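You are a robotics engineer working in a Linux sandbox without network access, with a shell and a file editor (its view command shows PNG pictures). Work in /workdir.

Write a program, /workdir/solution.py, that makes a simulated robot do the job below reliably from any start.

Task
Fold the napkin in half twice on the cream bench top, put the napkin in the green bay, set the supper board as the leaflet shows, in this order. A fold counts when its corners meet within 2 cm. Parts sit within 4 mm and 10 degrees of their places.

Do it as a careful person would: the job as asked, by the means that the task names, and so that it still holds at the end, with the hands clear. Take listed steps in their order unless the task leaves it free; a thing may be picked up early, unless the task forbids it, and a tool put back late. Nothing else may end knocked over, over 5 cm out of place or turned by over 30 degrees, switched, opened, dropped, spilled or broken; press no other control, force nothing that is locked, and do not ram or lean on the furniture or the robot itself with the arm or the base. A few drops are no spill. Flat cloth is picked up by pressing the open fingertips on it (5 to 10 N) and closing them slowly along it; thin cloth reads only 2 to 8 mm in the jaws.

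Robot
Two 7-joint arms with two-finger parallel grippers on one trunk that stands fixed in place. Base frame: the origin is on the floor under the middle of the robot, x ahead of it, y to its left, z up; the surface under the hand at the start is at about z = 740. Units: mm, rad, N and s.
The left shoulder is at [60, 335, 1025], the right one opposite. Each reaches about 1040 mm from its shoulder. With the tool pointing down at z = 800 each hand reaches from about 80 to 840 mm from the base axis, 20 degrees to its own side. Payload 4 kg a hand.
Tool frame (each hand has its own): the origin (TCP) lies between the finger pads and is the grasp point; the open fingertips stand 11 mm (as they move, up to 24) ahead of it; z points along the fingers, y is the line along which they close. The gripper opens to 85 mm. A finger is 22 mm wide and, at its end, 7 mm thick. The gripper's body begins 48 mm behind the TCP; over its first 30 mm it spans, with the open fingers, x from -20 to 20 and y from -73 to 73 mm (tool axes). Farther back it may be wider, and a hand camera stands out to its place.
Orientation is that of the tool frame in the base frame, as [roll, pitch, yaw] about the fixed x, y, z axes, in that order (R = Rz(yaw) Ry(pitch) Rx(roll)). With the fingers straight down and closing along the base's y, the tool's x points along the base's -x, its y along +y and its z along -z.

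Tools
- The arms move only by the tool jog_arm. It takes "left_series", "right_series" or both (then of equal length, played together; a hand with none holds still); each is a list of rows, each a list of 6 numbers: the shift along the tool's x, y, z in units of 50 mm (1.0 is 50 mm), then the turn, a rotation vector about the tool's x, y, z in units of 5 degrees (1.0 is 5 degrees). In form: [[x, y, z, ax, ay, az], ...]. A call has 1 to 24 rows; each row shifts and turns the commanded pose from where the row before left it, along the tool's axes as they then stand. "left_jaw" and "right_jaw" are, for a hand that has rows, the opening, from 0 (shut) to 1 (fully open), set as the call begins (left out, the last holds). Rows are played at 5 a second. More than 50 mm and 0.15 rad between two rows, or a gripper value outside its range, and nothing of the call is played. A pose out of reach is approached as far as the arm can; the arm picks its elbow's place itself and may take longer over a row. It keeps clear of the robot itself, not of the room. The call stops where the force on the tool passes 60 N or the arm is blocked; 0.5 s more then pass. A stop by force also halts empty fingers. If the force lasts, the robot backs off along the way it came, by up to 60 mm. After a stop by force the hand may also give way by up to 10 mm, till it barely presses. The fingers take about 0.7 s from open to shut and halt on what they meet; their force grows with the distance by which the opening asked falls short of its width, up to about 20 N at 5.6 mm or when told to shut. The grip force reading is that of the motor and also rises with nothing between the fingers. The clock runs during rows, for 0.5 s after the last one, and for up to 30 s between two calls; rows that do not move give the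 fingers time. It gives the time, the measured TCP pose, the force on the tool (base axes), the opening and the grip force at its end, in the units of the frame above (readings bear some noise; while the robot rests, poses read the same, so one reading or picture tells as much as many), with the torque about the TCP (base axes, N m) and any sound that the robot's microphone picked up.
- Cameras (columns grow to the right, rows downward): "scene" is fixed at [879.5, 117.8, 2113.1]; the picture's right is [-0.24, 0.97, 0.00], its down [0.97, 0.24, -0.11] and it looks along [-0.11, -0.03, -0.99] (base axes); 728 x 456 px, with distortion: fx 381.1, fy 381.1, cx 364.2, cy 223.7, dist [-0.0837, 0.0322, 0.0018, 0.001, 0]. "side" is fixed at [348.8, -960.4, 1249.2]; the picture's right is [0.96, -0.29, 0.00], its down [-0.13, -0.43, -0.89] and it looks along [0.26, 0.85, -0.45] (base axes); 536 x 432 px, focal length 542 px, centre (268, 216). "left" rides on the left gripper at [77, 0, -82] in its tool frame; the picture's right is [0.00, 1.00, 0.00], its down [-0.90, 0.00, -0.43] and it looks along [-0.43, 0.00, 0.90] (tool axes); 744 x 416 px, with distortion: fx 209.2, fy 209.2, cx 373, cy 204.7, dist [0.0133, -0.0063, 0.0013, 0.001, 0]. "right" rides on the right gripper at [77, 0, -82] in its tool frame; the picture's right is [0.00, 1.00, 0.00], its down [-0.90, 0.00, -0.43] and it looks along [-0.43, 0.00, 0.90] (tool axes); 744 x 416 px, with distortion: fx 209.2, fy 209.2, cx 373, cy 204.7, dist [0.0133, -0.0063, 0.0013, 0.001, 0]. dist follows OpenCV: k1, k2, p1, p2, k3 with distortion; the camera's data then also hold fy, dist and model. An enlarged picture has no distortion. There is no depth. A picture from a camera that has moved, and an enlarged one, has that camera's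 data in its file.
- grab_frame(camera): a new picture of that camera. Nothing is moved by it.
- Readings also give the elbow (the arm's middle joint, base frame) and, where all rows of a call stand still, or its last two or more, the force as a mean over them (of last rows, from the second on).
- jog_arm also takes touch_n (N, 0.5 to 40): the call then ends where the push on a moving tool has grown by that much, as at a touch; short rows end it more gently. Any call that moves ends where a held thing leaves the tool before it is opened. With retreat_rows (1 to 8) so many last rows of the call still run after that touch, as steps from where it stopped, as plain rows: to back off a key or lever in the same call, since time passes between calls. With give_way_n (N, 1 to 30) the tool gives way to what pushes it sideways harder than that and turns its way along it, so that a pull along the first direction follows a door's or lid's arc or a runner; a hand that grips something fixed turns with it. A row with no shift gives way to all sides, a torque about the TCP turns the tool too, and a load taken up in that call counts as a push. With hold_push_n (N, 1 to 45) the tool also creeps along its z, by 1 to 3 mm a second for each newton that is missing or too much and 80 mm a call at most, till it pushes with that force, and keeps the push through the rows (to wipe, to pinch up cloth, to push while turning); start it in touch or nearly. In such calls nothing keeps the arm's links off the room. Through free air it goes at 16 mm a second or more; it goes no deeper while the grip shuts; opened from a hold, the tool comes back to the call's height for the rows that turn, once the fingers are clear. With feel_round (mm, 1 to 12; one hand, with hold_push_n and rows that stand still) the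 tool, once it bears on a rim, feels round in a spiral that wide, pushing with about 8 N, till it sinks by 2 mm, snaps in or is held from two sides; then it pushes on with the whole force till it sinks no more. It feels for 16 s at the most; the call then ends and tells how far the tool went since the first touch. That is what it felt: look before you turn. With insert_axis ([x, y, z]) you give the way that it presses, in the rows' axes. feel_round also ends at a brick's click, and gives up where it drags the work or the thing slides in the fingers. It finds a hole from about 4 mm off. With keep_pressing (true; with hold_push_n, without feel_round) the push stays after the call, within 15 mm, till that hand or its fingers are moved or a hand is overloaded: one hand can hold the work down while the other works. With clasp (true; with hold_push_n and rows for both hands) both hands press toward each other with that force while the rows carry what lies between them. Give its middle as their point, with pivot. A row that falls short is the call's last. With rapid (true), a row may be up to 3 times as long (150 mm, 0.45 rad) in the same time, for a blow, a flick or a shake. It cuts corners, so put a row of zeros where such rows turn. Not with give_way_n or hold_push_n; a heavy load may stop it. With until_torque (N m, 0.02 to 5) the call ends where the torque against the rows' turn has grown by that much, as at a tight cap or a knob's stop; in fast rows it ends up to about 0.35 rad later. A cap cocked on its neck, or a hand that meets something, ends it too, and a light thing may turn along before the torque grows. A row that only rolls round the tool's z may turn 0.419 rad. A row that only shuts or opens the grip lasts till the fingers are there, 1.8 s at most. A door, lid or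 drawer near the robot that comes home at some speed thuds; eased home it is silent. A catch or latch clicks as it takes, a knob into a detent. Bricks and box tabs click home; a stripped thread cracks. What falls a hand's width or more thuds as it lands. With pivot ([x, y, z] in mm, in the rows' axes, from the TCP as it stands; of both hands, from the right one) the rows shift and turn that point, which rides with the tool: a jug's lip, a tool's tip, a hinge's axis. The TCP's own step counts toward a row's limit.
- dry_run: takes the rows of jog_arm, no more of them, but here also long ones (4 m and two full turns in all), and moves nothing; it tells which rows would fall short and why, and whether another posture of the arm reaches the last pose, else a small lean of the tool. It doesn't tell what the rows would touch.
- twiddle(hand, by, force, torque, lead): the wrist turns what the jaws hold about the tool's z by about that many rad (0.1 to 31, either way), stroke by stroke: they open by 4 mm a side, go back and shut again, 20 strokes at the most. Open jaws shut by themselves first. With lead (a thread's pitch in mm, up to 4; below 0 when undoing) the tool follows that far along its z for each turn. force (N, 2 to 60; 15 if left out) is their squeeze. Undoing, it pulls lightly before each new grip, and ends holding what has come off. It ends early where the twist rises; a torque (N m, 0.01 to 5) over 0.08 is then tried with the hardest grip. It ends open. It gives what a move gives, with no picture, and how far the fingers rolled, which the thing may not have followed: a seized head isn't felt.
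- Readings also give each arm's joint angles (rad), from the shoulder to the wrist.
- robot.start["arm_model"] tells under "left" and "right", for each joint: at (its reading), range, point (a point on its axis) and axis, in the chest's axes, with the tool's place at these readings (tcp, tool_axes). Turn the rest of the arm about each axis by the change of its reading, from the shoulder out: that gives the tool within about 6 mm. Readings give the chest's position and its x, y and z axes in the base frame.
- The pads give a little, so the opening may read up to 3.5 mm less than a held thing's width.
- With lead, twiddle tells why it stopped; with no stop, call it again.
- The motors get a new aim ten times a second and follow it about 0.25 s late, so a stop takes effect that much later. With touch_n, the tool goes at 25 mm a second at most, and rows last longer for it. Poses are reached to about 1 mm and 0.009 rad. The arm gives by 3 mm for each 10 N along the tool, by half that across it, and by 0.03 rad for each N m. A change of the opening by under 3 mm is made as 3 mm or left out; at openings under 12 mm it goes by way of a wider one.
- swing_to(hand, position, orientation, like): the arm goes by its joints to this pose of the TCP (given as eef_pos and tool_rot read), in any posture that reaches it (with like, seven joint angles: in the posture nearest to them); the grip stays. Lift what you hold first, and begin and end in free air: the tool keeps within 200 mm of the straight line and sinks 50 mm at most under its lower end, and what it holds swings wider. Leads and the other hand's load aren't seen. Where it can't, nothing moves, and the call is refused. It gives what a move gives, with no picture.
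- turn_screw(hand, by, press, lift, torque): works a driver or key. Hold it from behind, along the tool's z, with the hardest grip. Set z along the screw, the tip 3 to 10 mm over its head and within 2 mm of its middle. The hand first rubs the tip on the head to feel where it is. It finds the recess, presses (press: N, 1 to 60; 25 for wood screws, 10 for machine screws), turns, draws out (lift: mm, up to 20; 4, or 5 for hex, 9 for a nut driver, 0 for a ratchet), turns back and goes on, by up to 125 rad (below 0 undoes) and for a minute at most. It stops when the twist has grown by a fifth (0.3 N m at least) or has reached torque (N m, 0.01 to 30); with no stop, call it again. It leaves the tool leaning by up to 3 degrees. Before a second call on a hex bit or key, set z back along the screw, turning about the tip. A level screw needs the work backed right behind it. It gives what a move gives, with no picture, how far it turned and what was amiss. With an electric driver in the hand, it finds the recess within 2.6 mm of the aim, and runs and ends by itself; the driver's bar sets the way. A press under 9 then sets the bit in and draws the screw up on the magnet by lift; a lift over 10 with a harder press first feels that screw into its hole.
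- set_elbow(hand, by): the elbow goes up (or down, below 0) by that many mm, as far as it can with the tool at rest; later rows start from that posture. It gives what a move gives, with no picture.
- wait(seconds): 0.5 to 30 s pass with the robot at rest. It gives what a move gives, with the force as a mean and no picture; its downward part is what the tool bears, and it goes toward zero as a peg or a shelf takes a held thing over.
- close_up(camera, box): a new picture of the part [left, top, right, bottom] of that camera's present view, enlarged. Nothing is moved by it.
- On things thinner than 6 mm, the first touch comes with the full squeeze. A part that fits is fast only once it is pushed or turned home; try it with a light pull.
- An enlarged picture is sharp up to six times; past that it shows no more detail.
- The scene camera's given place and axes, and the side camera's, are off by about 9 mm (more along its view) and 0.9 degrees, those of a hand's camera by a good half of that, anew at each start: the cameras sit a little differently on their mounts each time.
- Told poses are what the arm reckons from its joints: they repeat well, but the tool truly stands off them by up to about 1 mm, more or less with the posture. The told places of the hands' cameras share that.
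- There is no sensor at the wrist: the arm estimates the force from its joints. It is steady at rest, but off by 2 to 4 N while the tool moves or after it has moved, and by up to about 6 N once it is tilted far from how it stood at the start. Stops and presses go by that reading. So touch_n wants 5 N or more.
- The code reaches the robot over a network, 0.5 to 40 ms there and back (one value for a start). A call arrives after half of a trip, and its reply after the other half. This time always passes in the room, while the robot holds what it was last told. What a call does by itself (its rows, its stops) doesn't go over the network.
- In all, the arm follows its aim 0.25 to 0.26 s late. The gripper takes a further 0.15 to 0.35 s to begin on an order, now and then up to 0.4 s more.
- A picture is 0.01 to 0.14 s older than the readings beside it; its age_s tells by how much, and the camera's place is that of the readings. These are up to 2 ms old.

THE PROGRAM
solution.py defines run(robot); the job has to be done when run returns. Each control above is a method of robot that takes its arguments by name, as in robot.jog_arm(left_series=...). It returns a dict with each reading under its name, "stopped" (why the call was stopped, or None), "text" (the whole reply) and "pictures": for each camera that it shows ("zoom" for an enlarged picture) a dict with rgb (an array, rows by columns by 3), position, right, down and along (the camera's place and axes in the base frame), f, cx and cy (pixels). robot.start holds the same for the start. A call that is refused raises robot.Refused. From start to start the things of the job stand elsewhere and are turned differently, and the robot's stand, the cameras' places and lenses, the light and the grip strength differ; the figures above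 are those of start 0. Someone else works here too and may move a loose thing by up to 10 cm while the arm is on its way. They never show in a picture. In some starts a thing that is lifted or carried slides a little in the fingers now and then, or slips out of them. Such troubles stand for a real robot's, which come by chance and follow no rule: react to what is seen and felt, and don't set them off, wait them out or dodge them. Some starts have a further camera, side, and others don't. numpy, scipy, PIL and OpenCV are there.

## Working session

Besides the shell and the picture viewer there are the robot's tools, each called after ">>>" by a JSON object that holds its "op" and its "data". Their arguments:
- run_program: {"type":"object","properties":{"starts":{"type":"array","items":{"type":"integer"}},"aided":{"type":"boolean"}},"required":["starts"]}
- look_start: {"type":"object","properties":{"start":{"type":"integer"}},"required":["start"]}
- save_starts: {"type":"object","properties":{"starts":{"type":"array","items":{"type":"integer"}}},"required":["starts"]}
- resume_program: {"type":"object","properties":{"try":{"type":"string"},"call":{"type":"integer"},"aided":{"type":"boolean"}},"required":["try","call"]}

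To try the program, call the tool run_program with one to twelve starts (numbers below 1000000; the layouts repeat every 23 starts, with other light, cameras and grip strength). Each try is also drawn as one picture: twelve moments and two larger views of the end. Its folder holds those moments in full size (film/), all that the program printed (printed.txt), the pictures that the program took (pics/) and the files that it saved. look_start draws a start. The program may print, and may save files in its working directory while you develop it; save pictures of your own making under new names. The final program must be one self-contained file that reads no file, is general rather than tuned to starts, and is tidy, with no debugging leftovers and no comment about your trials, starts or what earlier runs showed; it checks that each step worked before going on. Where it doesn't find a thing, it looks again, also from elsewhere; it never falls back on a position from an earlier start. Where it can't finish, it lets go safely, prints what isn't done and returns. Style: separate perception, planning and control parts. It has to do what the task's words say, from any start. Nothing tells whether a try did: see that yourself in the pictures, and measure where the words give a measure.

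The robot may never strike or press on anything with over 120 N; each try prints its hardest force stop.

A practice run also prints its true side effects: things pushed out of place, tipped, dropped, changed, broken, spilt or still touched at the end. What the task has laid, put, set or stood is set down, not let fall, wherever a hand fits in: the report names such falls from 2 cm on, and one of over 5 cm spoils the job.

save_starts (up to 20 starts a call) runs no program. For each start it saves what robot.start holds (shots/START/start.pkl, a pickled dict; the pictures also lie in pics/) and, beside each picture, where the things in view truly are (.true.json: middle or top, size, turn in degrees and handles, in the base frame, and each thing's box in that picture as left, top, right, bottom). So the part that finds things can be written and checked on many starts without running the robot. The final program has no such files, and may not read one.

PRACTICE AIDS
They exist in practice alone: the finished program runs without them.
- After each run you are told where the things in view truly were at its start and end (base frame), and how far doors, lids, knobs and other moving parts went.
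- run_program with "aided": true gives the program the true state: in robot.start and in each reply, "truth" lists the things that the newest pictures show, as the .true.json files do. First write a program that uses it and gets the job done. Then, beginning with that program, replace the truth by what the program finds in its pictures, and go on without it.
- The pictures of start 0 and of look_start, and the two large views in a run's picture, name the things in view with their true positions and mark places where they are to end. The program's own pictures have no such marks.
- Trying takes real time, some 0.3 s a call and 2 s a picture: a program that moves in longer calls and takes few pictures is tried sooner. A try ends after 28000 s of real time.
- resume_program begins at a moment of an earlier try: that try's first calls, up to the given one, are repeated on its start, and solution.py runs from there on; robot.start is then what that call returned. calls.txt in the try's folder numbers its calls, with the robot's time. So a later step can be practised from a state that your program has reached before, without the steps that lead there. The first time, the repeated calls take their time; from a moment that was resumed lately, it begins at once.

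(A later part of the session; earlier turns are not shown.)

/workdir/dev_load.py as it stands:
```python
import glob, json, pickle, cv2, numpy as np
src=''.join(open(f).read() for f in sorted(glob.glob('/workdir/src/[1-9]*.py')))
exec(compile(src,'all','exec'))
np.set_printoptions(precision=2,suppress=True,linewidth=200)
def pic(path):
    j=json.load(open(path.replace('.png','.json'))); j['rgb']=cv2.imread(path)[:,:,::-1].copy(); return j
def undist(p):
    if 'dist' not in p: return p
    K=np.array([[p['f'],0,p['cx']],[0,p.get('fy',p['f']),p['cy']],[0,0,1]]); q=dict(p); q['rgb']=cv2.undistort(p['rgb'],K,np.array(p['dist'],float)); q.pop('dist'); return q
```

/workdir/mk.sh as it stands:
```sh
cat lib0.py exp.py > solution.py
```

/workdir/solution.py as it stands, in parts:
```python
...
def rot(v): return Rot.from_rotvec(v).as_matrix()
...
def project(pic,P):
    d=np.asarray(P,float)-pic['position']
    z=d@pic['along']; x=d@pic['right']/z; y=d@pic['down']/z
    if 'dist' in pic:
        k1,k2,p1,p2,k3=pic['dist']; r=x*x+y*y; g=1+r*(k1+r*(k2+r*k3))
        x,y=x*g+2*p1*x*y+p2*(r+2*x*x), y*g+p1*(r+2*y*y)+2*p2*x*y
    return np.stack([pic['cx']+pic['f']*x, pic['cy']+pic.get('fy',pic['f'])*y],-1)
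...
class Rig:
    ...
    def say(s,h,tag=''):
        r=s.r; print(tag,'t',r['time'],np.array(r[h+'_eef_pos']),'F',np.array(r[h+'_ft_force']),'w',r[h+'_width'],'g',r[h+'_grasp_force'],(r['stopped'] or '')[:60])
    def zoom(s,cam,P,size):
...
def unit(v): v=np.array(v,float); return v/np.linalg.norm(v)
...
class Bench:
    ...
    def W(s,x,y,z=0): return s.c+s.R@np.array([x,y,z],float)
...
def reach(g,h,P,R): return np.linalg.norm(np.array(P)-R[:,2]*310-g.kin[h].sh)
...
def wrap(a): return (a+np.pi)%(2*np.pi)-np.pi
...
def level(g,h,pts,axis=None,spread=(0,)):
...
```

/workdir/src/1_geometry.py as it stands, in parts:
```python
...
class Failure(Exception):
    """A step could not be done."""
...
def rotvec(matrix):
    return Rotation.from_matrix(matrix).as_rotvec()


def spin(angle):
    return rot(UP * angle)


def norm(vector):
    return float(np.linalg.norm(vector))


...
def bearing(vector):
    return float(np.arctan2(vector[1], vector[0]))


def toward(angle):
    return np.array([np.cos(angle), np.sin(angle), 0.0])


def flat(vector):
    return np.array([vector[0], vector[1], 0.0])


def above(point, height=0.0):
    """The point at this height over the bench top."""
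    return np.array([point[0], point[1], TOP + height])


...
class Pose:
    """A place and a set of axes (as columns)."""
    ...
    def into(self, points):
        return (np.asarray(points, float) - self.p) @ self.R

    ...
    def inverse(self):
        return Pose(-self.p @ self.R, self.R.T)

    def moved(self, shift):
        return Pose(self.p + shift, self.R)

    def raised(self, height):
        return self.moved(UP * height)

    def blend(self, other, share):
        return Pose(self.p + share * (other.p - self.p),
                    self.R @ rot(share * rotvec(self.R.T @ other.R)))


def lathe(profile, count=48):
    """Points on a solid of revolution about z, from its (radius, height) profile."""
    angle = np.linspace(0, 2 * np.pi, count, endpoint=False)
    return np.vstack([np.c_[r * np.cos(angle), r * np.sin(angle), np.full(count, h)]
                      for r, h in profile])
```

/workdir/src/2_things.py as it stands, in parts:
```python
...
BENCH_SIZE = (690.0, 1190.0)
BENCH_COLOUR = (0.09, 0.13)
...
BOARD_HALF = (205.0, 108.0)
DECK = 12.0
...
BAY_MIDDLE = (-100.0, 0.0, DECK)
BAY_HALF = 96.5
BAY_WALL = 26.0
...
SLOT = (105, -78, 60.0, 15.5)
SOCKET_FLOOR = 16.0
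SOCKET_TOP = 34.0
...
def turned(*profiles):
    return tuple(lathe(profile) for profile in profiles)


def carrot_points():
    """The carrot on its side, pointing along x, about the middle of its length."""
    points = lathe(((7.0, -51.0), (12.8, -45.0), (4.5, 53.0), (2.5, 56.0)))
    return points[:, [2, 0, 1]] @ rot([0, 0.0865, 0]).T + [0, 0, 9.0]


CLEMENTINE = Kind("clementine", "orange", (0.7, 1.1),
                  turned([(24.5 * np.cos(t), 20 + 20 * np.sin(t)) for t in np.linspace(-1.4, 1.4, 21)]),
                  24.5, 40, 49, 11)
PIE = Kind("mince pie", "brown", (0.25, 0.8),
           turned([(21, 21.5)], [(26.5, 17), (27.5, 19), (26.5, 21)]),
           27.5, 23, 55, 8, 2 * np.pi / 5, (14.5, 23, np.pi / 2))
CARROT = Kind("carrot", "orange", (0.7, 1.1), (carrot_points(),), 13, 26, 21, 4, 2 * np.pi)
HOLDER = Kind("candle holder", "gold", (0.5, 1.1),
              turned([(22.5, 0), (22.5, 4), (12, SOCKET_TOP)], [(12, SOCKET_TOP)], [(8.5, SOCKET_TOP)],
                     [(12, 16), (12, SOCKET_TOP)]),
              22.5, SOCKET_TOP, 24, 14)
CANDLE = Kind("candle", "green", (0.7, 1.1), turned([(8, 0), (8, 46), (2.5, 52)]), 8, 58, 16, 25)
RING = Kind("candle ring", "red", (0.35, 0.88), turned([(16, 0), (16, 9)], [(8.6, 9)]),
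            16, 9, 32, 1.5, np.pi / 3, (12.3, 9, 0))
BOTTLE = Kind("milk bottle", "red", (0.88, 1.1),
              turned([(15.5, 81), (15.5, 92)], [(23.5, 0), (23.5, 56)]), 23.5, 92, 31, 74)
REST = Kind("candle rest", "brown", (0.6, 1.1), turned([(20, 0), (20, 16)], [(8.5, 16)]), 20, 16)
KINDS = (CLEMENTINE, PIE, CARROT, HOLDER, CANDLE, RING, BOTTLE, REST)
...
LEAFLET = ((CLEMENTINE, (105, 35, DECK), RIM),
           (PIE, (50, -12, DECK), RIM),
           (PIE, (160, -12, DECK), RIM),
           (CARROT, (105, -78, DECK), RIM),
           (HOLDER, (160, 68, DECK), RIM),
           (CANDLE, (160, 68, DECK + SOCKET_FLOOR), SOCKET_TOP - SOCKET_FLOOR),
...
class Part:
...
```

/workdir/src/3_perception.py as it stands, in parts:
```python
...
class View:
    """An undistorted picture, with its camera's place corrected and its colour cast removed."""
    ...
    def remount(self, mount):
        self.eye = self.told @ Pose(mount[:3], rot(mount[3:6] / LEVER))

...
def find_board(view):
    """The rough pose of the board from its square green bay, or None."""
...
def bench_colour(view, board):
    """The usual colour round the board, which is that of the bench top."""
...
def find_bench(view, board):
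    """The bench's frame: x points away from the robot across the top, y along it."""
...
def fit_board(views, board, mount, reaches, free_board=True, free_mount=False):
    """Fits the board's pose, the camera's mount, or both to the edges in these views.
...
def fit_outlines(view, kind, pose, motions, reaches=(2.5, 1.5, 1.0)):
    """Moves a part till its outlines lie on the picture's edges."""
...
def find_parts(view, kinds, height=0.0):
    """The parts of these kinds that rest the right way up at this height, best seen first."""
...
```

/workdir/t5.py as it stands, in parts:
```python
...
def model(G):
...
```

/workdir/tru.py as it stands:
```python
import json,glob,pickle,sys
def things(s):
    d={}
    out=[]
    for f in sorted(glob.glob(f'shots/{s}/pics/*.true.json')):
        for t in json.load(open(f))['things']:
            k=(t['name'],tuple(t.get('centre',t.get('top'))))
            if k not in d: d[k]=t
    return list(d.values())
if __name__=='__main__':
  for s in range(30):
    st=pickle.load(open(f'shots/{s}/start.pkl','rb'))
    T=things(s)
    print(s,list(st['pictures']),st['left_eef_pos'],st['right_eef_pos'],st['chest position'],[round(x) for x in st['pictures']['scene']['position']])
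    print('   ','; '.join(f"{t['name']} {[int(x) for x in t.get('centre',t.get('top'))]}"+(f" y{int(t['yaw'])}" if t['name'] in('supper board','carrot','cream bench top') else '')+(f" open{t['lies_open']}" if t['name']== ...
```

```bash
cd /workdir; python3 - <<'EOF'
s=open('src/2_things.py').read()
s=s.replace("""lathe(((7.0, -51.0), (12.8, -45.0), (4.5, 53.0), (2.5, 56.0)))
    return points[:, [2, 0, 1]] @ rot([0, 0.0865, 0]).T + [0, 0, 9.0]""","""lathe(((7.0, -54.5), (13.0, -47.5), (6.1, 49.0), (2.6, 54.5)))
    return points[:, [2, 0, 1]] @ rot([0, 0.072, 0]).T + [0, 0, 9.3]""")
s=s.replace("turned([(24.5 * np.cos(t), 20 + 20 * np.sin(t)) for t in np.linspace(-1.4, 1.4, 21)])","turned([(24 * np.cos(t), 19.3 + 21.3 * np.sin(t)) for t in np.linspace(-1.2, 1.3, 21)])")
s=s.replace("turned([(21, 21.5)], [(26.5, 17), (27.5, 19), (26.5, 21)])","turned([(20.6, 22.7)], [(27, 18), (27.3, 19.7), (26.3, 20.4)])")
s=s.replace("""turned([(22.5, 0), (22.5, 4), (12, SOCKET_TOP)], [(12, SOCKET_TOP)], [(8.5, SOCKET_TOP)],
                     [(12, 16), (12, SOCKET_TOP)]),""","""turned([(22.2, 0.5), (22.2, 4.8), (11.8, 33.8)], [(11.8, 33.8)], [(8.2, 33.8)],
                     [(11.8, 17.7), (11.8, 33.8)]),""")
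s=s.replace("turned([(8, 0), (8, 46), (2.5, 52)]), 8, 58","turned([(7.8, 0.3), (7.8, 45.6), (3.2, 51.6)]),\n              8, 58")
s=s.replace("turned([(16, 0), (16, 9)], [(8.6, 9)])","turned([(15.7, 0), (15.7, 8.8)], [(8.6, 8.8)])")
s=s.replace("turned([(15.5, 81), (15.5, 92)], [(23.5, 0), (23.5, 56)]), 23.5","turned([(15.2, 81.5), (15.2, 90.7), (14.2, 91.7)], [(23.3, 0), (23.3, 55.6)]),\n              23.5")
s=s.replace("SOCKET_FLOOR = 16.0","SOCKET_FLOOR = 18.0")
open('src/2_things.py','w').write(s)
EOF
cat > src/5_planning.py <<'EOF'
# ======================================================================================
# Planning
# ======================================================================================

OPENING = 85.0
WRIST = 310.0       # from the TCP back to the wrist
REACH = 715.0       # the farthest that the wrist should be from the shoulder
PAD = 11.0          # half a finger's width
SPARE = 12.0        # how much wider than a part the fingers open


def tip_length(opening):
    """How far the fingertips stand ahead of the TCP."""
    return float(np.interp(opening, (0, 25, 42, 64, 85), (23.9, 23.9, 22.0, 17.6, 11.0)))


def tool_axes(side, lean=0.0, roll=0.0):
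    """Fingers down and the camera toward `side`; a lean points the fingers that way too."""
    return spin(side) @ rot([roll, 0, 0]) @ rot([0, -lean, 0]) @ np.diag([1.0, -1.0, -1.0])


class Arm:
    """What an arm can reach."""

    def __init__(self, model, chest):
        self.shoulder = np.array(model["point"][1]) + chest
        self.roll_sign = np.sign(np.dot(model["axis"][6], model["tool_axes"][2]))

    def stretch(self, pose):
        return norm(pose.out([0, 0, -WRIST]) - self.shoulder)

    def reaches(self, *poses):
        return all(self.stretch(pose) < REACH for pose in poses)

    def outward(self, point):
        return bearing(point - self.shoulder)

    def way(self, start, goal, last_joint):
        """Poses from start to goal that roll the wrist the way which keeps it off its stops."""
        change = Rotation.from_matrix(start.R.T @ goal.R).as_quat()
        twist = wrap(2 * np.arctan2(change[2], change[3]))
        swing = rotvec(start.R.T @ goal.R @ spin(-twist))
        drift = wrap(self.outward(goal.p) - self.outward(start.p))
        twist = min((twist, twist - np.sign(twist) * 2 * np.pi),
                    key=lambda turn: abs(last_joint + self.roll_sign * (turn + drift)))
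        count = int(1 + np.hypot(twist, norm(swing)) / 0.28)
        return [Pose(start.p + share * (goal.p - start.p), start.R @ rot(share * swing) @ spin(share * twist))
                for share in np.arange(1, count + 1) / count]

    def rest_pose(self):
        side = np.sign(self.shoulder[1]) * 0.75
        return Pose(above(self.shoulder + 370 * toward(side), 360), tool_axes(side, 0.2))

    def vantage(self, camera, point, distance, turn=0.0, lean=0.44):
        """A tool pose whose camera faces the point from about this far, leaning as much as it must."""
        side = self.outward(point)
        for extra in np.arange(0, 0.9, 0.04):
            axes = rot(-(lean + extra) * toward(side + np.pi / 2)) @ tool_axes(side + turn)
            sight = axes @ camera.R @ unit([0, -0.12, 1])
            pose = Pose(point - distance * sight - axes @ camera.p, axes)
            if self.reaches(pose):
                break
        while not self.reaches(pose):
            pose = pose.moved(-10 * toward(side))
        return pose


def gripper_points(opening):
    """Points on the outside of the fingers, the gripper's body and the camera, in the tool frame."""
    tip, half = tip_length(opening), opening / 2
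    sections = [(PAD, half, tip), (PAD, half + 7, tip), (PAD, half + 12, tip - 12), (PAD, half + 13, tip - 30),
                (18, half + 28, tip - 48), (20, 25, -48), (20, 73, -55), (38, 60, -90)]
    points = [(sx * x, sy * y, z) for x, y, z in sections for sx in (-1, 0, 1) for sy in (-1, 1)]
    points += [(x, y, z) for x, z in ((50, -72), (75, -64), (100, -72)) for y in (-24, 0, 24)]
    return np.array(points, float)


def columns(part):
    """Rows of x, y, radius and top z of upright cylinders that hold a part."""
    kind, pose = part.kind, part.pose
    if kind is CARROT:
        centres = pose.out([(x, 0, 9) for x in np.linspace(-45, 45, 7)])
        return np.c_[centres[:, :2], np.linspace(15, 10, 7), centres[:, 2] + np.linspace(17, 7, 7)]
    centres = pose.out([(0, 0, h) for h in np.linspace(0, kind.height, 4)])
    top = centres[:, 2].max() + kind.radius * norm(pose.R[:2, 2])
    return np.c_[centres[:, :2], np.full(4, kind.radius), np.full(4, top)]


class Surroundings:
    """The things that a hand has to keep clear of."""

    def __init__(self, bench, board, parts):
        self.bench, self.board = bench, board
        self.columns = np.vstack([np.array([[0.0, 0.0, 0.0, 0.0]])] + [columns(part) for part in parts])

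    def clearance(self, points):
        """The least distance from these points to the parts, the board and its bay."""
        aside = np.linalg.norm(points[:, None, :2] - self.columns[:, :2], axis=2) - self.columns[:, 2]
        least = np.maximum(aside, points[:, None, 2] - self.columns[:, 3]).min()
        local = self.board.into(points)
        for middle, half, top in (((0, 0), BOARD_HALF, DECK - 4), (BAY_MIDDLE[:2], (BAY_HALF + 6,) * 2, BAY_WALL + 6)):
            aside = (np.abs(local[:, :2] - middle) - half).max(1)
            least = min(least, np.maximum(aside, local[:, 2] - top).min())
        return float(least)

    def cost(self, points):
        """Grows as the points come near a thing, or near the leaflet at the back of the bench."""
        local = self.bench.into(points)
        beyond = max(0.0, np.max(local[:, 0] - 0.3 * local[:, 2]) - 30)
        clearance = self.clearance(points)
        return 0.03 * max(0.0, 12 - clearance) + 0.5 * max(0.0, 3 - clearance) + 0.01 * beyond

    def carrying_height(self, start, goal, load, least):
        """The lowest lift over the goal at which tool and load pass clear of everything."""
        for lift in np.arange(least, 200, 8.0):
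            ends = [Pose(np.r_[pose.p[:2], goal.p[2] + lift], pose.R) for pose in (start, goal)]
            way = [ends[0].blend(ends[1], share).out(load) for share in np.linspace(0, 1, 40)]
            if ends[0].p[2] > start.p[2] + 15 and self.clearance(np.vstack(way)) > 12:
                break
        return float(lift)


def grip_on(kind, side, lean, roll=0.0):
    """The tool's pose in a part's frame when it holds that part."""
    axes = tool_axes(side, lean, roll)
    tip = tip_length(kind.grip_width)
    contact = np.array([-np.clip(20 * np.sin(lean), -5, 5), 0, tip - 4])
    if kind is CARROT:
        pose = Pose(np.array([-4.0, 0, 9.6]) - axes @ contact, axes)
    else:
        pose = Pose(-axes @ contact, axes)
    lowest = pose.out(gripper_points(kind.grip_width + SPARE * (kind is CARROT))[:12])[:, 2].min()
    if kind is CARROT:
        return pose.raised(np.clip(1.5 - lowest, -2, 2))
    return pose.raised(kind.grip_height - lowest)


@dataclass
class Transfer:
    """How a part is taken to its seat: by which hand and grip, and how it is turned at each end."""
    hand: str
    grip: Pose
    pick_yaw: float
    place_yaw: float


def plan_transfer(arms, world, part, seat):
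    """The plainest way to take a part to its seat that is within reach and clear of other things."""
    kind = part.kind
    points = gripper_points(kind.grip_width + SPARE)
    if kind is CARROT:
        grips = [(side, lean, roll) for side in (0, np.pi) for lean in np.radians(np.arange(-30, 41, 10))
                 for roll in np.radians(np.arange(-30, 31, 5))]
    else:
        grips = [(0, lean, 0) for lean in np.radians(np.arange(0, 41, 4))]

    def rate(arm, grip, spot, yaw):
        tool = Pose(spot, spin(yaw)) @ grip
        off = wrap(tool.yaw - arm.outward(spot))
        if abs(off) > 2.4 or not arm.reaches(tool, tool.raised(70)):
            return np.inf
        return 0.12 * off ** 2 + world.cost(tool.out(points))

    best, best_cost = None, np.inf
    for side, lean, roll in sorted(grips, key=lambda grip: abs(grip[1]) + 3 * abs(grip[2])):
        effort = abs(lean) + 3 * abs(roll)
        if effort > best_cost:
            break
        grip = grip_on(kind, side, lean, roll)
        for hand, arm in arms.items():
            turns = [0.0] if kind is CARROT else np.radians(np.arange(0, 360, 6))
            picks = [rate(arm, grip, part.pose.p, part.pose.yaw + turn) for turn in turns]
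            places = [rate(arm, grip, seat.p, seat.yaw + turn) for turn in turns]
            costs = effort + np.add.outer(picks, places)
            if kind.period:
                costs[np.abs(wrap(np.subtract.outer(turns, turns), kind.period)) > 0.01] = np.inf
            pick, place = np.unravel_index(np.argmin(costs), costs.shape)
            if costs[pick, place] < best_cost:
                best_cost = costs[pick, place]
                best = Transfer(hand, grip, part.pose.yaw + turns[pick], seat.yaw + turns[place])
    if best is None:
        raise Failure(f"the {kind.name} is out of reach")
    return best


EOF
cat > src/7_control.py <<'EOF'
# ======================================================================================
# Control
# ======================================================================================

STILL = [[0.0] * 6]
TOUCH = 5.0


class Rig:
    """The robot's arms and cameras."""

    def __init__(self, robot):
        self.robot = robot
        self.reading = start = robot.start
        self.arms = {hand: Arm(start["arm_model"][hand], np.array(start["chest position"])) for hand in HANDS}
        self.mounts = {camera: np.zeros(6) for camera in start["pictures"]}
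        self.tints = {camera: np.zeros(2) for camera in start["pictures"]}
        self.lenses = {camera: View(picture, np.zeros(6), (0, 0)) for camera, picture in start["pictures"].items()}
        self.cameras = {hand: self.pose(hand).inverse() @ self.lenses[hand].told for hand in HANDS}

    def pose(self, hand):
        return Pose(np.array(self.reading[hand + "_eef_pos"], float),
                    Rotation.from_euler("xyz", self.reading[hand + "_tool_rot"]).as_matrix())

    def width(self, hand):
        return self.reading[hand + "_width"]

    def look(self, camera, points=None):
        """An enlarged view that holds these points, or the whole view."""
        lens = self.lenses[camera]
        size = np.array(lens.rgb.shape[1::-1])
        low, high = np.zeros(2), size
        if points is not None:
            if camera in HANDS:
                lens.told = self.pose(camera) @ self.cameras[camera]
            lens.remount(self.mounts[camera])
            pixels = np.clip(lens.project(np.reshape(points, (-1, 3))), 0, size)
            half = size / 2 * np.clip(np.max(np.ptp(pixels, axis=0) / size), 1 / 6, 1)
            middle = np.clip((pixels.min(0) + pixels.max(0)) / 2, half, size - half)
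            low, high = middle - half, middle + half
        reply = self.robot.close_up(camera=camera, box=[int(round(value)) for value in (*low, *high)])
        return View(reply["pictures"]["zoom"], self.mounts[camera], self.tints[camera])

    def play(self, rows, opening=None, **options):
        """Plays the rows of each hand. Returns why they were stopped, or None."""
        for first in range(0, len(next(iter(rows.values()))), 24):
            series = {hand + "_series": rows[hand][first:first + 24] for hand in rows}
            if opening is not None:
                series.update({hand + "_jaw": float(np.clip(opening / OPENING, 0, 1)) for hand in rows})
            self.reading = self.robot.jog_arm(**series, **options)
            if self.reading["stopped"]:
                break
        return self.reading["stopped"]

    def follow(self, ways, step=45.0, turn=0.145, opening=None, **options):
        """Takes the hands through their lists of poses, in step with each other."""
        now = {hand: self.pose(hand) for hand in ways}
        rows = {hand: [] for hand in ways}
        for goals in zip(*ways.values()):
            legs = {hand: (goal.p - now[hand].p, rotvec(now[hand].R.T @ goal.R)) for hand, goal in zip(ways, goals)}
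            count = int(np.ceil(max(max(norm(shift) / step, norm(twist) / turn, 1) for shift, twist in legs.values())))
            for hand, (shift, twist) in legs.items():
                for index in range(count):
                    axes = now[hand].R @ rot(twist * index / count)
                    rows[hand].append((np.r_[shift @ axes / 50, twist / np.radians(5)] / count).tolist())
            now = dict(zip(ways, goals))
        return self.play(rows, opening, **options)

    def move(self, hand, *poses, **options):
        return self.follow({hand: poses}, **options)

    def way(self, hand, goal, start=None):
        return self.arms[hand].way(start or self.pose(hand), goal, self.reading[hand + "_joint angles"][6])

    def travel(self, hand, goal, clear=140.0, **options):
        """Goes to a pose by way of at least this height over the bench."""
        start, arm = self.pose(hand), self.arms[hand]
        if norm(flat(goal.p - start.p)) < 25 and norm(rotvec(start.R.T @ goal.R)) < 0.2:
            return self.move(hand, goal, **options)
        ends = [pose.raised(max(0.0, TOP + clear - pose.p[2])) for pose in (start, goal)]
        way = [ends[0]] * (ends[0].p[2] > start.p[2]) + self.way(hand, ends[1], ends[0])
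        stop = self.move(hand, *way, *[goal] * (ends[1].p[2] > goal.p[2]), **options)
        if stop or (arm.reaches(goal) and norm(self.pose(hand).p - goal.p) > 15):
            self.move(hand, self.pose(hand).raised(30))
            stop = self.move(hand, *self.way(hand, ends[1]), goal)
        return stop

    def settle(self, hand, goal, **options):
        """Goes to a pose nearby and corrects till the tool is there."""
        for _ in range(3):
            self.move(hand, goal, **options)
            if norm(self.pose(hand).p - goal.p) < 0.3:
                break

    def pause(self, hands, rows=1, opening=None, **options):
        return self.play({hand: STILL * rows for hand in hands}, opening, **options)

    def touch(self, hand, goal, step=3.0):
        """Goes toward a pose till the tool meets something. Returns whether it did."""
        return bool(self.move(hand, goal, step=step, touch_n=TOUCH))

    def downward(self, hand):
        """Straight down, in the tool's axes."""
        return (-UP @ self.pose(hand).R).tolist()

    def rest(self, *hands):
        for hand in hands:
            goal = self.arms[hand].rest_pose()
            if norm(self.pose(hand).p - goal.p) > 20:
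                self.travel(hand, goal, clear=250)

    def view_from_above(self, hand, point, distance, half, turn=0.0, lean=0.44):
        """Takes the hand's camera over a point and returns a view of the square round it."""
        pose = self.arms[hand].vantage(self.cameras[hand], point, distance, turn, lean)
        self.travel(hand, pose)
        self.pause([hand])
        return self.look(hand, point + lathe(((half, 0),), 8))


EOF
cat > src/8_job_board.py <<'EOF'
# ======================================================================================
# The job
# ======================================================================================

class Workplace:
    """Finds the bench and the board, and calibrates the hands' cameras on the board."""

    def __init__(self, rig):
        self.rig = rig
        rig.rest(*HANDS)
        rough = self.search_board()
        seats = rough.out([105, 0, DECK])
        self.near, self.far = sorted(HANDS, key=lambda hand: norm(seats - rig.arms[hand].shoulder))
        self.board = self.calibrate(rough)
        self.bench = self.locate_bench()

    def search_board(self):
        rig = self.rig
        board = find_board(rig.look("scene"))
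        for hand, side in ((hand, side) for side in (0.0, 0.7, -0.7) for hand in HANDS):
            if board is not None:
                return board
            spot = above(rig.arms[hand].shoulder + 650 * toward(side))
            board = find_board(rig.view_from_above(hand, spot, 520, 600))
            rig.rest(hand)
        raise Failure("the supper board was not found")

    def overview(self, hand, board):
        """A view of the whole board, from which the camera's colour cast is taken."""
        rig = self.rig
        view = rig.view_from_above(hand, board.p, 420, 200)
        rig.tints[hand] += bench_colour(view, board) - BENCH_COLOUR
        return view

    def calibrate(self, board):
        rig, hand = self.rig, self.near
        for _ in range(3):
            views = [self.overview(hand, board)]
            board = find_board(views[0]) or board
            board, _, _ = fit_board(views, board, rig.mounts[hand], (16, 8))
            seats = board.out([105, 0, DECK])
            views += [rig.view_from_above(hand, seats, 260, 105, turn, lean)
                      for turn, lean in ((0, 0.25), (1.2, 0.1), (-1.2, 0.1))]
            board, mount, agree = fit_board(views, board, rig.mounts[hand], (12, 8, 4, 3, 2), free_mount=True)
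            if agree > 700:
                break
        else:
            raise Failure("the hand's camera could not be calibrated on the board")
        rig.mounts[hand] = mount
        rig.rest(hand)
        views = [self.overview(self.far, board), rig.view_from_above(self.far, board.p, 300, 140, lean=0.3)]
        _, mount, agree = fit_board(views, board, np.zeros(6), (16, 10, 6, 3, 2), False, True)
        if agree > 250:
            rig.mounts[self.far] = mount
        rig.rest(self.far)
        return board

    def locate_bench(self):
        """The bench from the fixed camera, shifted by that camera's error at the board."""
        view = self.rig.look("scene")
        seen = find_board(view) or self.board
        self.rig.tints["scene"] += bench_colour(view, seen) - BENCH_COLOUR
        return find_bench(view, seen).moved(self.board.p - seen.p)

    def refit_board(self, view, hand):
        board, _, agree = fit_board([view], self.board, self.rig.mounts[hand], (3, 2))
        if agree > 90:
            self.board = board
        return agree > 90


class Setter:
    """Sets the loose parts on the board."""

    def __init__(self, place):
        self.place, self.rig = place, place.rig
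        self.loose, self.seated = [], []

    def world(self, without=None):
        parts = [part for part in self.loose + self.seated if part is not without]
        return Surroundings(self.place.bench, self.place.board, parts)

    def note(self, view):
        """Brings the list of loose parts up to date with a view. Returns those seen in it."""
        seen = []
        for part in find_parts(view, KINDS):
            on_bench = np.all(np.abs(self.place.bench.into(part.pose.p)[:2]) < np.array(BENCH_SIZE) / 2)
            on_board = np.all(np.abs(self.place.board.into(part.pose.p)[:2]) < BOARD_HALF)
            left = max(1, sum(step[0] is part.kind for step in LEAFLET)) - sum(
                other.kind is part.kind for other in self.seated + seen)
            if on_bench and not on_board and left > 0:
                known = [old for old in self.loose if old.kind is part.kind and old not in seen]
                nearest = min(known, key=lambda old: norm(old.pose.p - part.pose.p), default=None)
                if nearest and (len(known) >= left or norm(nearest.pose.p - part.pose.p) < part.kind.radius):
                    self.loose.remove(nearest)
                self.loose.append(part)
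                seen.append(part)
        return seen

    def survey(self, wanted):
        """Looks over the bench from one place after another till the wanted kinds are found."""
        board, bench = self.place.board, self.place.bench
        middle = bench.into(board.p)
        spots = ((-120, 70), (-40, -240), (-150, -120), (-100, 260), (80, -280), (0, 0), (-150, -330))
        for x, y in spots:
            spot = bench.out(middle + [x, y, 0])
            hand = min(HANDS, key=lambda name: norm(spot - self.rig.arms[name].shoulder)
                       + 150 * (name != self.place.near))
            self.rig.rest(*(other for other in HANDS if other != hand))
            self.note(self.rig.view_from_above(hand, spot, 400, 230))
            if all(sum(part.kind is kind for part in self.loose) >= wanted.count(kind) for kind in wanted):
                return

    def seat_pose(self, kind, seat):
        """Where a part belongs; one that goes on another follows that one's place."""
        pose = self.place.board @ Pose(np.array(seat, float), np.eye(3))
        if kind in (CANDLE, RING):
            pose.p[:2] += self.place.board.R[:2, :2] @ self.offset
        return pose

    def pick(self, kind, seat):
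        """Takes hold of a part. Returns the plan and the part's pose in the tool, or None."""
        rig = self.rig
        if not any(part.kind is kind for part in self.loose):
            self.survey([kind])
        choices = [part for part in self.loose if part.kind is kind]
        if not choices:
            raise Failure(f"the {kind.name} was not found")
        part = min(choices, key=lambda part: norm(part.pose.p - self.seat_pose(kind, seat).p))
        plan = plan_transfer(rig.arms, self.world(part), part, self.seat_pose(kind, seat))
        hand, turn = plan.hand, plan.pick_yaw - part.pose.yaw
        rig.rest(*(other for other in HANDS if other != hand))

        def grasp(part):
            return Pose(part.pose.p, spin(plan.pick_yaw)) @ plan.grip

        rig.travel(hand, grasp(part).raised(75), opening=kind.grip_width + SPARE)
        rig.pause([hand])
        seen = self.note(rig.look(hand, part.pose.p + lathe(((125, 0),), 8)))
        close = self.sight(hand, part)
        if close is None:
            if part in self.loose:
                self.loose.remove(part)
            return None
        part = min((other for other in self.loose if other.kind is kind), key=lambda other: norm(other.pose.p - close.pose.p))
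        part.pose = close.pose
        rig.move(hand, grasp(part).raised(kind.height - kind.grip_height + 8), step=30)
        if rig.touch(hand, grasp(part), step=5):
            rig.move(hand, rig.pose(hand).raised(75))
            return None
        rig.settle(hand, grasp(part))
        rig.pause([hand], 5, opening=kind.grip_width - 9)
        held = self.sight(hand, part) if abs(rig.width(hand) - kind.grip_width + 1) < 3.5 else None
        if held is None:
            rig.pause([hand], 3, opening=kind.grip_width + SPARE)
            rig.move(hand, rig.pose(hand).raised(75))
            return None
        self.loose.remove(part)
        if kind.period:
            plan.place_yaw += wrap(plan.pick_yaw - held.pose.yaw - turn, kind.period)
        yaw = held.pose.yaw + wrap(plan.pick_yaw - held.pose.yaw, kind.period or 1e-6) * 0 if kind is CARROT else plan.pick_yaw
        return plan, rig.pose(hand).inverse() @ Pose(held.pose.p, spin(yaw))

    def sight(self, hand, part, reach=12.0):
        """A close look at a part where it is thought to be."""
        kind = part.kind
        view = self.rig.look(hand, part.pose.out(np.vstack(kind.pieces))[::4, None] + lathe(((reach + 5, 0),), 4))
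        found = [other for other in find_parts(view, [kind], part.pose.p[2] - TOP)
                 if norm(other.pose.p - part.pose.p) < reach]
        return found[0] if found else None

    def put(self, kind, seat, sink, plan, held):
        rig, hand = self.rig, plan.hand
        turn = plan.place_yaw - self.place.board.yaw

        def target():
            pose = self.seat_pose(kind, seat)
            return Pose(pose.p, spin(pose.yaw + turn)) @ held.inverse()

        load = np.vstack([gripper_points(kind.grip_width), held.out(lathe(((kind.radius, 0),), 12) if kind is not CARROT else kind.pieces[0][::6])])
        start = rig.pose(hand)
        lift = self.world().carrying_height(start, target(), load, sink + 22)
        hover = target().raised(lift)
        top = Pose(np.r_[start.p[:2], hover.p[2]], start.R)
        self.debug(hand, kind, held, "ref")
        rig.move(hand, top, step=15)
        rig.move(hand, *rig.way(hand, hover), *[target().raised(sink + 22)] * (lift > sink + 23), step=35)
        rig.pause([hand])
        self.debug(hand, kind, held, "hover")
        self.place.refit_board(rig.look(hand, self.seat_pose(kind, seat).p + lathe(((85, 0),), 8)), hand)
        rig.settle(hand, target().raised(sink + 3), step=12)
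        rig.touch(hand, target().raised(-2.0), step=1.5 if sink < 10 else 2.5)
        gap = rig.pose(hand).p[2] - target().p[2]
        print("   gap %.1f" % gap, np.round(rig.pose(hand).p - target().p, 1), rig.reading[hand + "_ft_force"])
        if gap > 2.2 and kind is not CARROT:
            rig.pause([hand], 3, hold_push_n=9, feel_round=3, insert_axis=rig.downward(hand))
            print("   felt", np.round(rig.pose(hand).p - target().p, 1), rig.reading["text"][:200])
        rig.pause([hand], 3, opening=kind.grip_width + SPARE)
        rig.move(hand, rig.pose(hand).raised(max(75, sink + 20)), step=20)
        rig.pause([hand])
        goal = Part(kind, self.seat_pose(kind, seat))
        part = self.sight(hand, goal)
        if part is None:
            print("   not seen")
            part = goal
        else:
            print("   seen", np.round(goal.pose.into(part.pose.p), 1), round(np.degrees(wrap(part.pose.yaw - goal.pose.yaw, kind.period or 1e-6))), round(part.support, 2))
        if kind in (HOLDER, CANDLE):
            self.offset = self.place.board.into(part.pose.p)[:2] - seat[:2]
        self.seated.append(part)

    def debug(self, hand, kind, held, tag):
        tool = self.rig.pose(hand); pose = tool @ held
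        view = self.rig.look(hand, pose.out(np.vstack(kind.pieces))[::4, None] + lathe(((12, 0),), 4))
        motions = np.array([np.r_[tool.R[:, 0], 0, 0, 0], np.r_[tool.R[:, 1], 0, 0, 0], np.r_[tool.R[:, 2], 0, 0, 0], np.r_[0, 0, 0, tool.R[:, 1]]])
        fit = fit_outlines(view, kind, pose, motions, (4, 2.5, 1.5, 1))
        mid = kind.pieces[0].mean(0)
        print("   ", tag, np.round(tool.into(fit.pose.out(mid)) - held.out(mid), 1), round(np.degrees(rotvec(fit.pose.R @ pose.R.T) @ tool.R[:, 1]), 1), round(fit.support, 2), self.rig.width(hand))

    def set_board(self):
        self.survey([step[0] for step in LEAFLET])
        for kind, seat, sink in LEAFLET:
            for _ in range(5):
                grasped = self.pick(kind, seat)
                if grasped:
                    break
                print("   again", kind.name)
            else:
                raise Failure(f"the {kind.name} could not be picked up")
            print(kind.name, grasped[0].hand, self.rig.reading["time"], "lean", round(np.degrees(np.arccos(-grasped[0].grip.R[2, 2]))))
            self.put(kind, seat, sink, *grasped)


EOF
cat > dev.py <<'EOF'
def run(robot):
    rig = Rig(robot)
    place = Workplace(rig)
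    print(np.round(rig.mounts['left'],1), np.round(rig.mounts['right'],1), np.round(place.board.p,1), round(np.degrees(place.board.yaw),1), np.round(place.bench.p))
    Setter(place).set_board()
    rig.rest(*HANDS)
EOF
echo 'cat src/[1-9]*.py dev.py > solution.py; python3 -m py_compile solution.py' > mk.sh; sh mk.sh
cat > t12.py <<'EOF'
from dev_load import *
from tru import things
import time
N={k.name:k for k in KINDS}
for s in range(23):
    st=pickle.load(open(f'shots/{s}/start.pkl','rb')); arms={h:Arm(st['arm_model'][h],np.array(st['chest position'])) for h in HANDS}
    T=things(s); D={t['name']:t for t in T}; bay=D['green bay']; board=Pose.level(np.array(bay['top'])+100*toward(np.radians(bay['yaw'])),np.radians(bay['yaw'])); t0=D['cream bench top']; bench=Pose.level(t0['top'],np.radians(t0['yaw']+90))
    parts=[Part(N[t['name']],Pose.level(t['centre'],np.radians(t['yaw']))) for t in T if t['name'] in N]; seated=[]; o=[]; t=time.time()
    for kind,seat,sink in LEAFLET:
        p=[p for p in parts if p.kind is kind][0]; parts.remove(p); sp=board@Pose(np.array(seat,float),np.eye(3)); W=Surroundings(bench,board,parts+seated)
        try:
            pl=plan_transfer(arms,W,p,sp); g=gripper_points(kind.grip_width+SPARE); a=Pose(p.pose.p,spin(pl.pick_yaw))@pl.grip; b=Pose(sp.p,spin(pl.place_yaw))@pl.grip
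            o.append(f"{pl.hand[0]}{np.degrees(np.arccos(-pl.grip.R[2,2])):.0f}"+(f"r{np.degrees(np.arcsin(pl.grip.R[2,1])):.0f}" if kind is CARROT else '')+f"({W.clearance(a.out(g)):.0f},{W.clearance(b.out(g)):.0f})")
        except Failure as e: o.append('FAIL')
        seated.append(Part(kind,sp))
    print(s,*o,round(time.time()-t,1))
print([a.roll_sign for a in arms.values()],[a.shoulder for a in arms.values()])
EOF
python3 t12.py
```

```text
0 r8(20,17) r4(27,14) r0(13,15) r10r0(28,7) r12(36,13) r12(17,9) r12(13,3) r20(102,35) 0.5
1 l0(26,17) l0(24,12) l0(33,15) l10r10(4,6) l4(21,19) l8(17,9) l8(59,3) l16(91,35) 0.3
2 r4(17,17) r0(15,12) r0(35,12) r0r0(12,8) r8(48,11) r12(55,9) r16(12,3) r16(89,35) 0.5
3 r4(13,17) r0(36,12) r0(13,15) r10r0(14,7) r8(37,14) r12(37,9) r12(18,3) r12(100,35) 0.4
4 r4(27,17) r0(21,12) r20(52,15) r10r0(7,7) r8(48,11) r12(91,9) r12(16,3) r12(71,35) 0.5
5 r0(13,17) r0(23,12) r0(12,15) r0r0(39,8) r0(40,14) r0(17,9) r0(33,3) r0(92,35) 0.3
6 r8(11,17) r0(21,15) r0(28,15) r0r0(9,6) r12(30,13) r12(20,9) r12(32,3) r20(70,35) 0.5
7 r4(27,17) r0(12,12) r0(36,12) r0r0(39,8) r12(40,13) r24(28,9) r12(18,3) r12(54,35) 0.5
8 r8(35,17) r0(30,15) r0(31,15) r0r0(8,8) r12(35,13) r12(13,9) r12(52,3) r20(59,35) 0.6
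9 r8(20,17) r4(24,14) r0(34,15) r0r0(20,8) r12(44,13) r16(52,9) r16(15,3) r20(61,35) 0.7
10 r4(28,17) r12(27,5) r16(20,15) r22r20(6,3) l4(45,19) r20(58,9) r4(59,3) r0(84,35) 0.6
11 r4(15,17) r0(21,12) r0(12,15) r0r0(34,8) r8(17,11) r12(22,9) r12(34,3) r16(59,35) 0.4
12 r4(14,17) r0(13,12) r0(43,15) r0r0(14,8) r8(39,14) r12(17,9) r12(43,3) r28(50,35) 0.4
13 r4(17,17) r0(22,12) r0(32,15) r0r0(8,8) r8(64,14) r12(31,9) r12(67,3) r12(69,35) 0.4
14 r4(38,17) r4(15,12) r0(51,12) r0r0(9,8) r12(38,13) r24(18,9) r12(52,3) r28(93,35) 0.4
15 l4(31,17) r28(24,9) l8(27,15) r32r25(-5,1) l0(46,14) l0(75,9) l0(51,3) r24(100,39) 0.5
16 r4(26,17) r0(15,12) r0(24,15) r0r0(26,8) r8(22,11) r12(12,9) r12(13,3) r16(59,35) 0.4
17 r4(17,17) r0(15,12) r8(21,15) r0r0(33,8) r8(31,11) r12(53,9) r12(48,3) r28(56,35) 0.9
18 r4(14,17) r0(51,12) r8(14,15) r0r0(19,8) r8(51,14) r12(41,9) r8(47,3) r28(73,35) 0.7
19 r0(38,17) r0(33,12) r0(34,12) r0r0(15,8) r0(31,14) r0(12,9) r0(25,3) r0(97,35) 0.7
20 l0(34,17) l16(19,14) l0(25,15) l10r0(24,7) l0(23,19) l0(58,9) l0(50,3) l20(74,35) 0.8
21 r4(25,17) r0(28,12) r12(55,15) r10r10(3,6) r12(27,13) r24(40,9) r12(48,3) r12(84,35) 0.8
22 r4(20,17) r0(50,12) r0(23,12) r0r0(6,8) r8(44,11) r28(13,9) r12(24,3) r16(40,35) 0.5
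[np.float64(1.0), np.float64(-1.0)] [array([  60.7,  335.1, 1024.8]), array([  57.8, -335.1, 1024.8])]
```

```bash
cd /workdir; cat > dev.py <<'EOF'
class Spy:
    def __init__(s, robot): s.r = robot; s.start = robot.start; s.Refused = robot.Refused; s.truth = robot.start.get('truth'); s.n = 0
    def __getattr__(s, name):
        def call(**k):
            out = getattr(s.r, name)(**k); s.n += 1
            if out.get('truth'): s.truth = out['truth']
            if out.get('stopped') and 'touch' not in out['stopped'][:60]: print('   STOP', s.n, out['stopped'][:110])
            return out
        return call
def run(robot):
    np.set_printoptions(precision=1, suppress=True)
    rig = Rig(Spy(robot))
    place = Workplace(rig)
    Setter(place).set_board()
    rig.rest(*HANDS)
EOF
sh mk.sh
```

```text
(no output)
```

>>> {"op": "run_program", "data": {"starts": [0,1], "aided": true}}

```text
start 0: the program crashed; ended at 0 s after 0 calls; force stops 0; side effects: none; picture: runs/032_start0/film.png
truly, at the start (base frame, mm): napkin middle [689.0, 391.0, 754.0], its own corners [[719.0, 417.0, 740.0], [767.0, 352.0, 741.0], [667.0, 270.0, 744.0], [620.0, 516.0, 741.0]], 35% lying open; cream bench top top [840.0, 130.0, 740.0], turned -90.0 degrees; green bay top [730.0, 60.0, 752.0], turned -90.0 degrees; milk bottle middle [681.0, -400.0, 786.0], turned -165.0 degrees; candle holder middle [556.0, 103.0, 757.0], turned 154.0 degrees; clementine middle [570.0, 15.0, 760.0], turned -110.0 degrees; mince pie middle [563.0, -109.0, 751.0], turned -1.0 degrees; mince pie middle [565.0, -211.0, 751.0], turned -168.0 degrees; candle middle [641.0, -319.0, 766.0], turned 61.0 degrees; candle ring middle [579.0, 197.0, 744.0], turned -71.0 degrees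; carrot middle [768.0, -303.0, 749.0], turned 20.0 degrees; candle rest middle [555.0, -290.0, 748.0], turned -90.0 degrees; supper board middle [730.0, -40.0, 753.0], turned -90.0 degrees
truly, at the end (base frame, mm): napkin middle [689.0, 391.0, 754.0], its own corners [[719.0, 417.0, 740.0], [767.0, 352.0, 741.0], [667.0, 270.0, 744.0], [620.0, 516.0, 741.0]], 35% lying open; cream bench top top [840.0, 130.0, 740.0], turned -90.0 degrees; green bay top [730.0, 60.0, 752.0], turned -90.0 degrees; milk bottle middle [681.0, -400.0, 786.0], turned -165.0 degrees; candle holder middle [556.0, 103.0, 757.0], turned 154.0 degrees; clementine middle [570.0, 15.0, 760.0], turned -110.0 degrees; mince pie middle [563.0, -109.0, 751.0], turned -1.0 degrees; mince pie middle [565.0, -211.0, 751.0], turned -168.0 degrees; candle middle [641.0, -319.0, 766.0], turned 61.0 degrees; candle ring middle [579.0, 197.0, 744.0], turned -71.0 degrees; carrot middle [768.0, -303.0, 749.0], turned 20.0 degrees; candle rest middle [555.0, -290.0, 748.0], turned -90.0 degrees; supper board middle [730.0, -40.0, 753.0], turned -90.0 degrees
Traceback (most recent call last):
  File "solution.py", line 1126, in run
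    place = Workplace(rig)
  File "solution.py", line 890, in __init__
    rig.rest(*HANDS)
    ~~~~~~~~^^^^^^^^
  File "solution.py", line 871, in rest
    self.travel(hand, goal, clear=250)
    ~~~~~~~~~~~^^^^^^^^^^^^^^^^^^^^^^^
  File "solution.py", line 842, in travel
    way = [ends[0]] * (ends[0].p[2] > start.p[2]) + self.way(hand, ends[1], ends[0])
          ~~~~~~~~~~^~~~~~~~~~~~~~~~~~~~~~~~~~~~~
TypeError: can't multiply sequence by non-int of type 'numpy.bool'

start 1: the program crashed; ended at 0 s after 0 calls; force stops 0; side effects: none; picture: runs/032_start1/film.png
truly, at the start (base frame, mm): napkin middle [280.0, 704.0, 754.0], its own corners [[283.0, 758.0, 741.0], [367.0, 730.0, 750.0], [384.0, 621.0, 742.0], [143.0, 700.0, 741.0]], 36% lying open; cream bench top top [573.0, 615.0, 740.0], turned -45.0 degrees; green bay top [545.0, 488.0, 752.0], turned -45.0 degrees; milk bottle middle [797.0, 117.0, 786.0], turned 117.0 degrees; candle holder middle [438.0, 373.0, 757.0], turned 46.0 degrees; clementine middle [485.0, 300.0, 760.0], turned -23.0 degrees; mince pie middle [543.0, 239.0, 751.0], turned -53.0 degrees; mince pie middle [587.0, 159.0, 751.0], turned 54.0 degrees; candle middle [658.0, 185.0, 766.0], turned 51.0 degrees; candle ring middle [358.0, 395.0, 744.0], turned 169.0 degrees; carrot middle [764.0, 202.0, 749.0], turned 40.0 degrees; supper board middle [615.0, 417.0, 753.0], turned -45.0 degrees; candle rest middle [668.0, 117.0, 748.0], turned -45.0 degrees
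truly, at the end (base frame, mm): napkin middle [280.0, 704.0, 754.0], its own corners [[283.0, 758.0, 741.0], [367.0, 730.0, 750.0], [384.0, 621.0, 742.0], [143.0, 700.0, 741.0]], 36% lying open; cream bench top top [573.0, 615.0, 740.0], turned -45.0 degrees; green bay top [545.0, 488.0, 752.0], turned -45.0 degrees; milk bottle middle [797.0, 117.0, 786.0], turned 117.0 degrees; candle holder middle [438.0, 373.0, 757.0], turned 46.0 degrees; clementine middle [485.0, 300.0, 760.0], turned -23.0 degrees; mince pie middle [543.0, 239.0, 751.0], turned -53.0 degrees; mince pie middle [587.0, 159.0, 751.0], turned 54.0 degrees; candle middle [658.0, 185.0, 766.0], turned 51.0 degrees; candle ring middle [358.0, 395.0, 744.0], turned 169.0 degrees; carrot middle [764.0, 202.0, 749.0], turned 40.0 degrees; supper board middle [615.0, 417.0, 753.0], turned -45.0 degrees; candle rest middle [668.0, 117.0, 748.0], turned -45.0 degrees
Traceback (most recent call last):
  File "solution.py", line 1126, in run
    place = Workplace(rig)
  File "solution.py", line 890, in __init__
    rig.rest(*HANDS)
    ~~~~~~~~^^^^^^^^
  File "solution.py", line 871, in rest
    self.travel(hand, goal, clear=250)
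    ~~~~~~~~~~~^^^^^^^^^^^^^^^^^^^^^^^
  File "solution.py", line 842, in travel
    way = [ends[0]] * (ends[0].p[2] > start.p[2]) + self.way(hand, ends[1], ends[0])
          ~~~~~~~~~~^~~~~~~~~~~~~~~~~~~~~~~~~~~~~
TypeError: can't multiply sequence by non-int of type 'numpy.bool'
```

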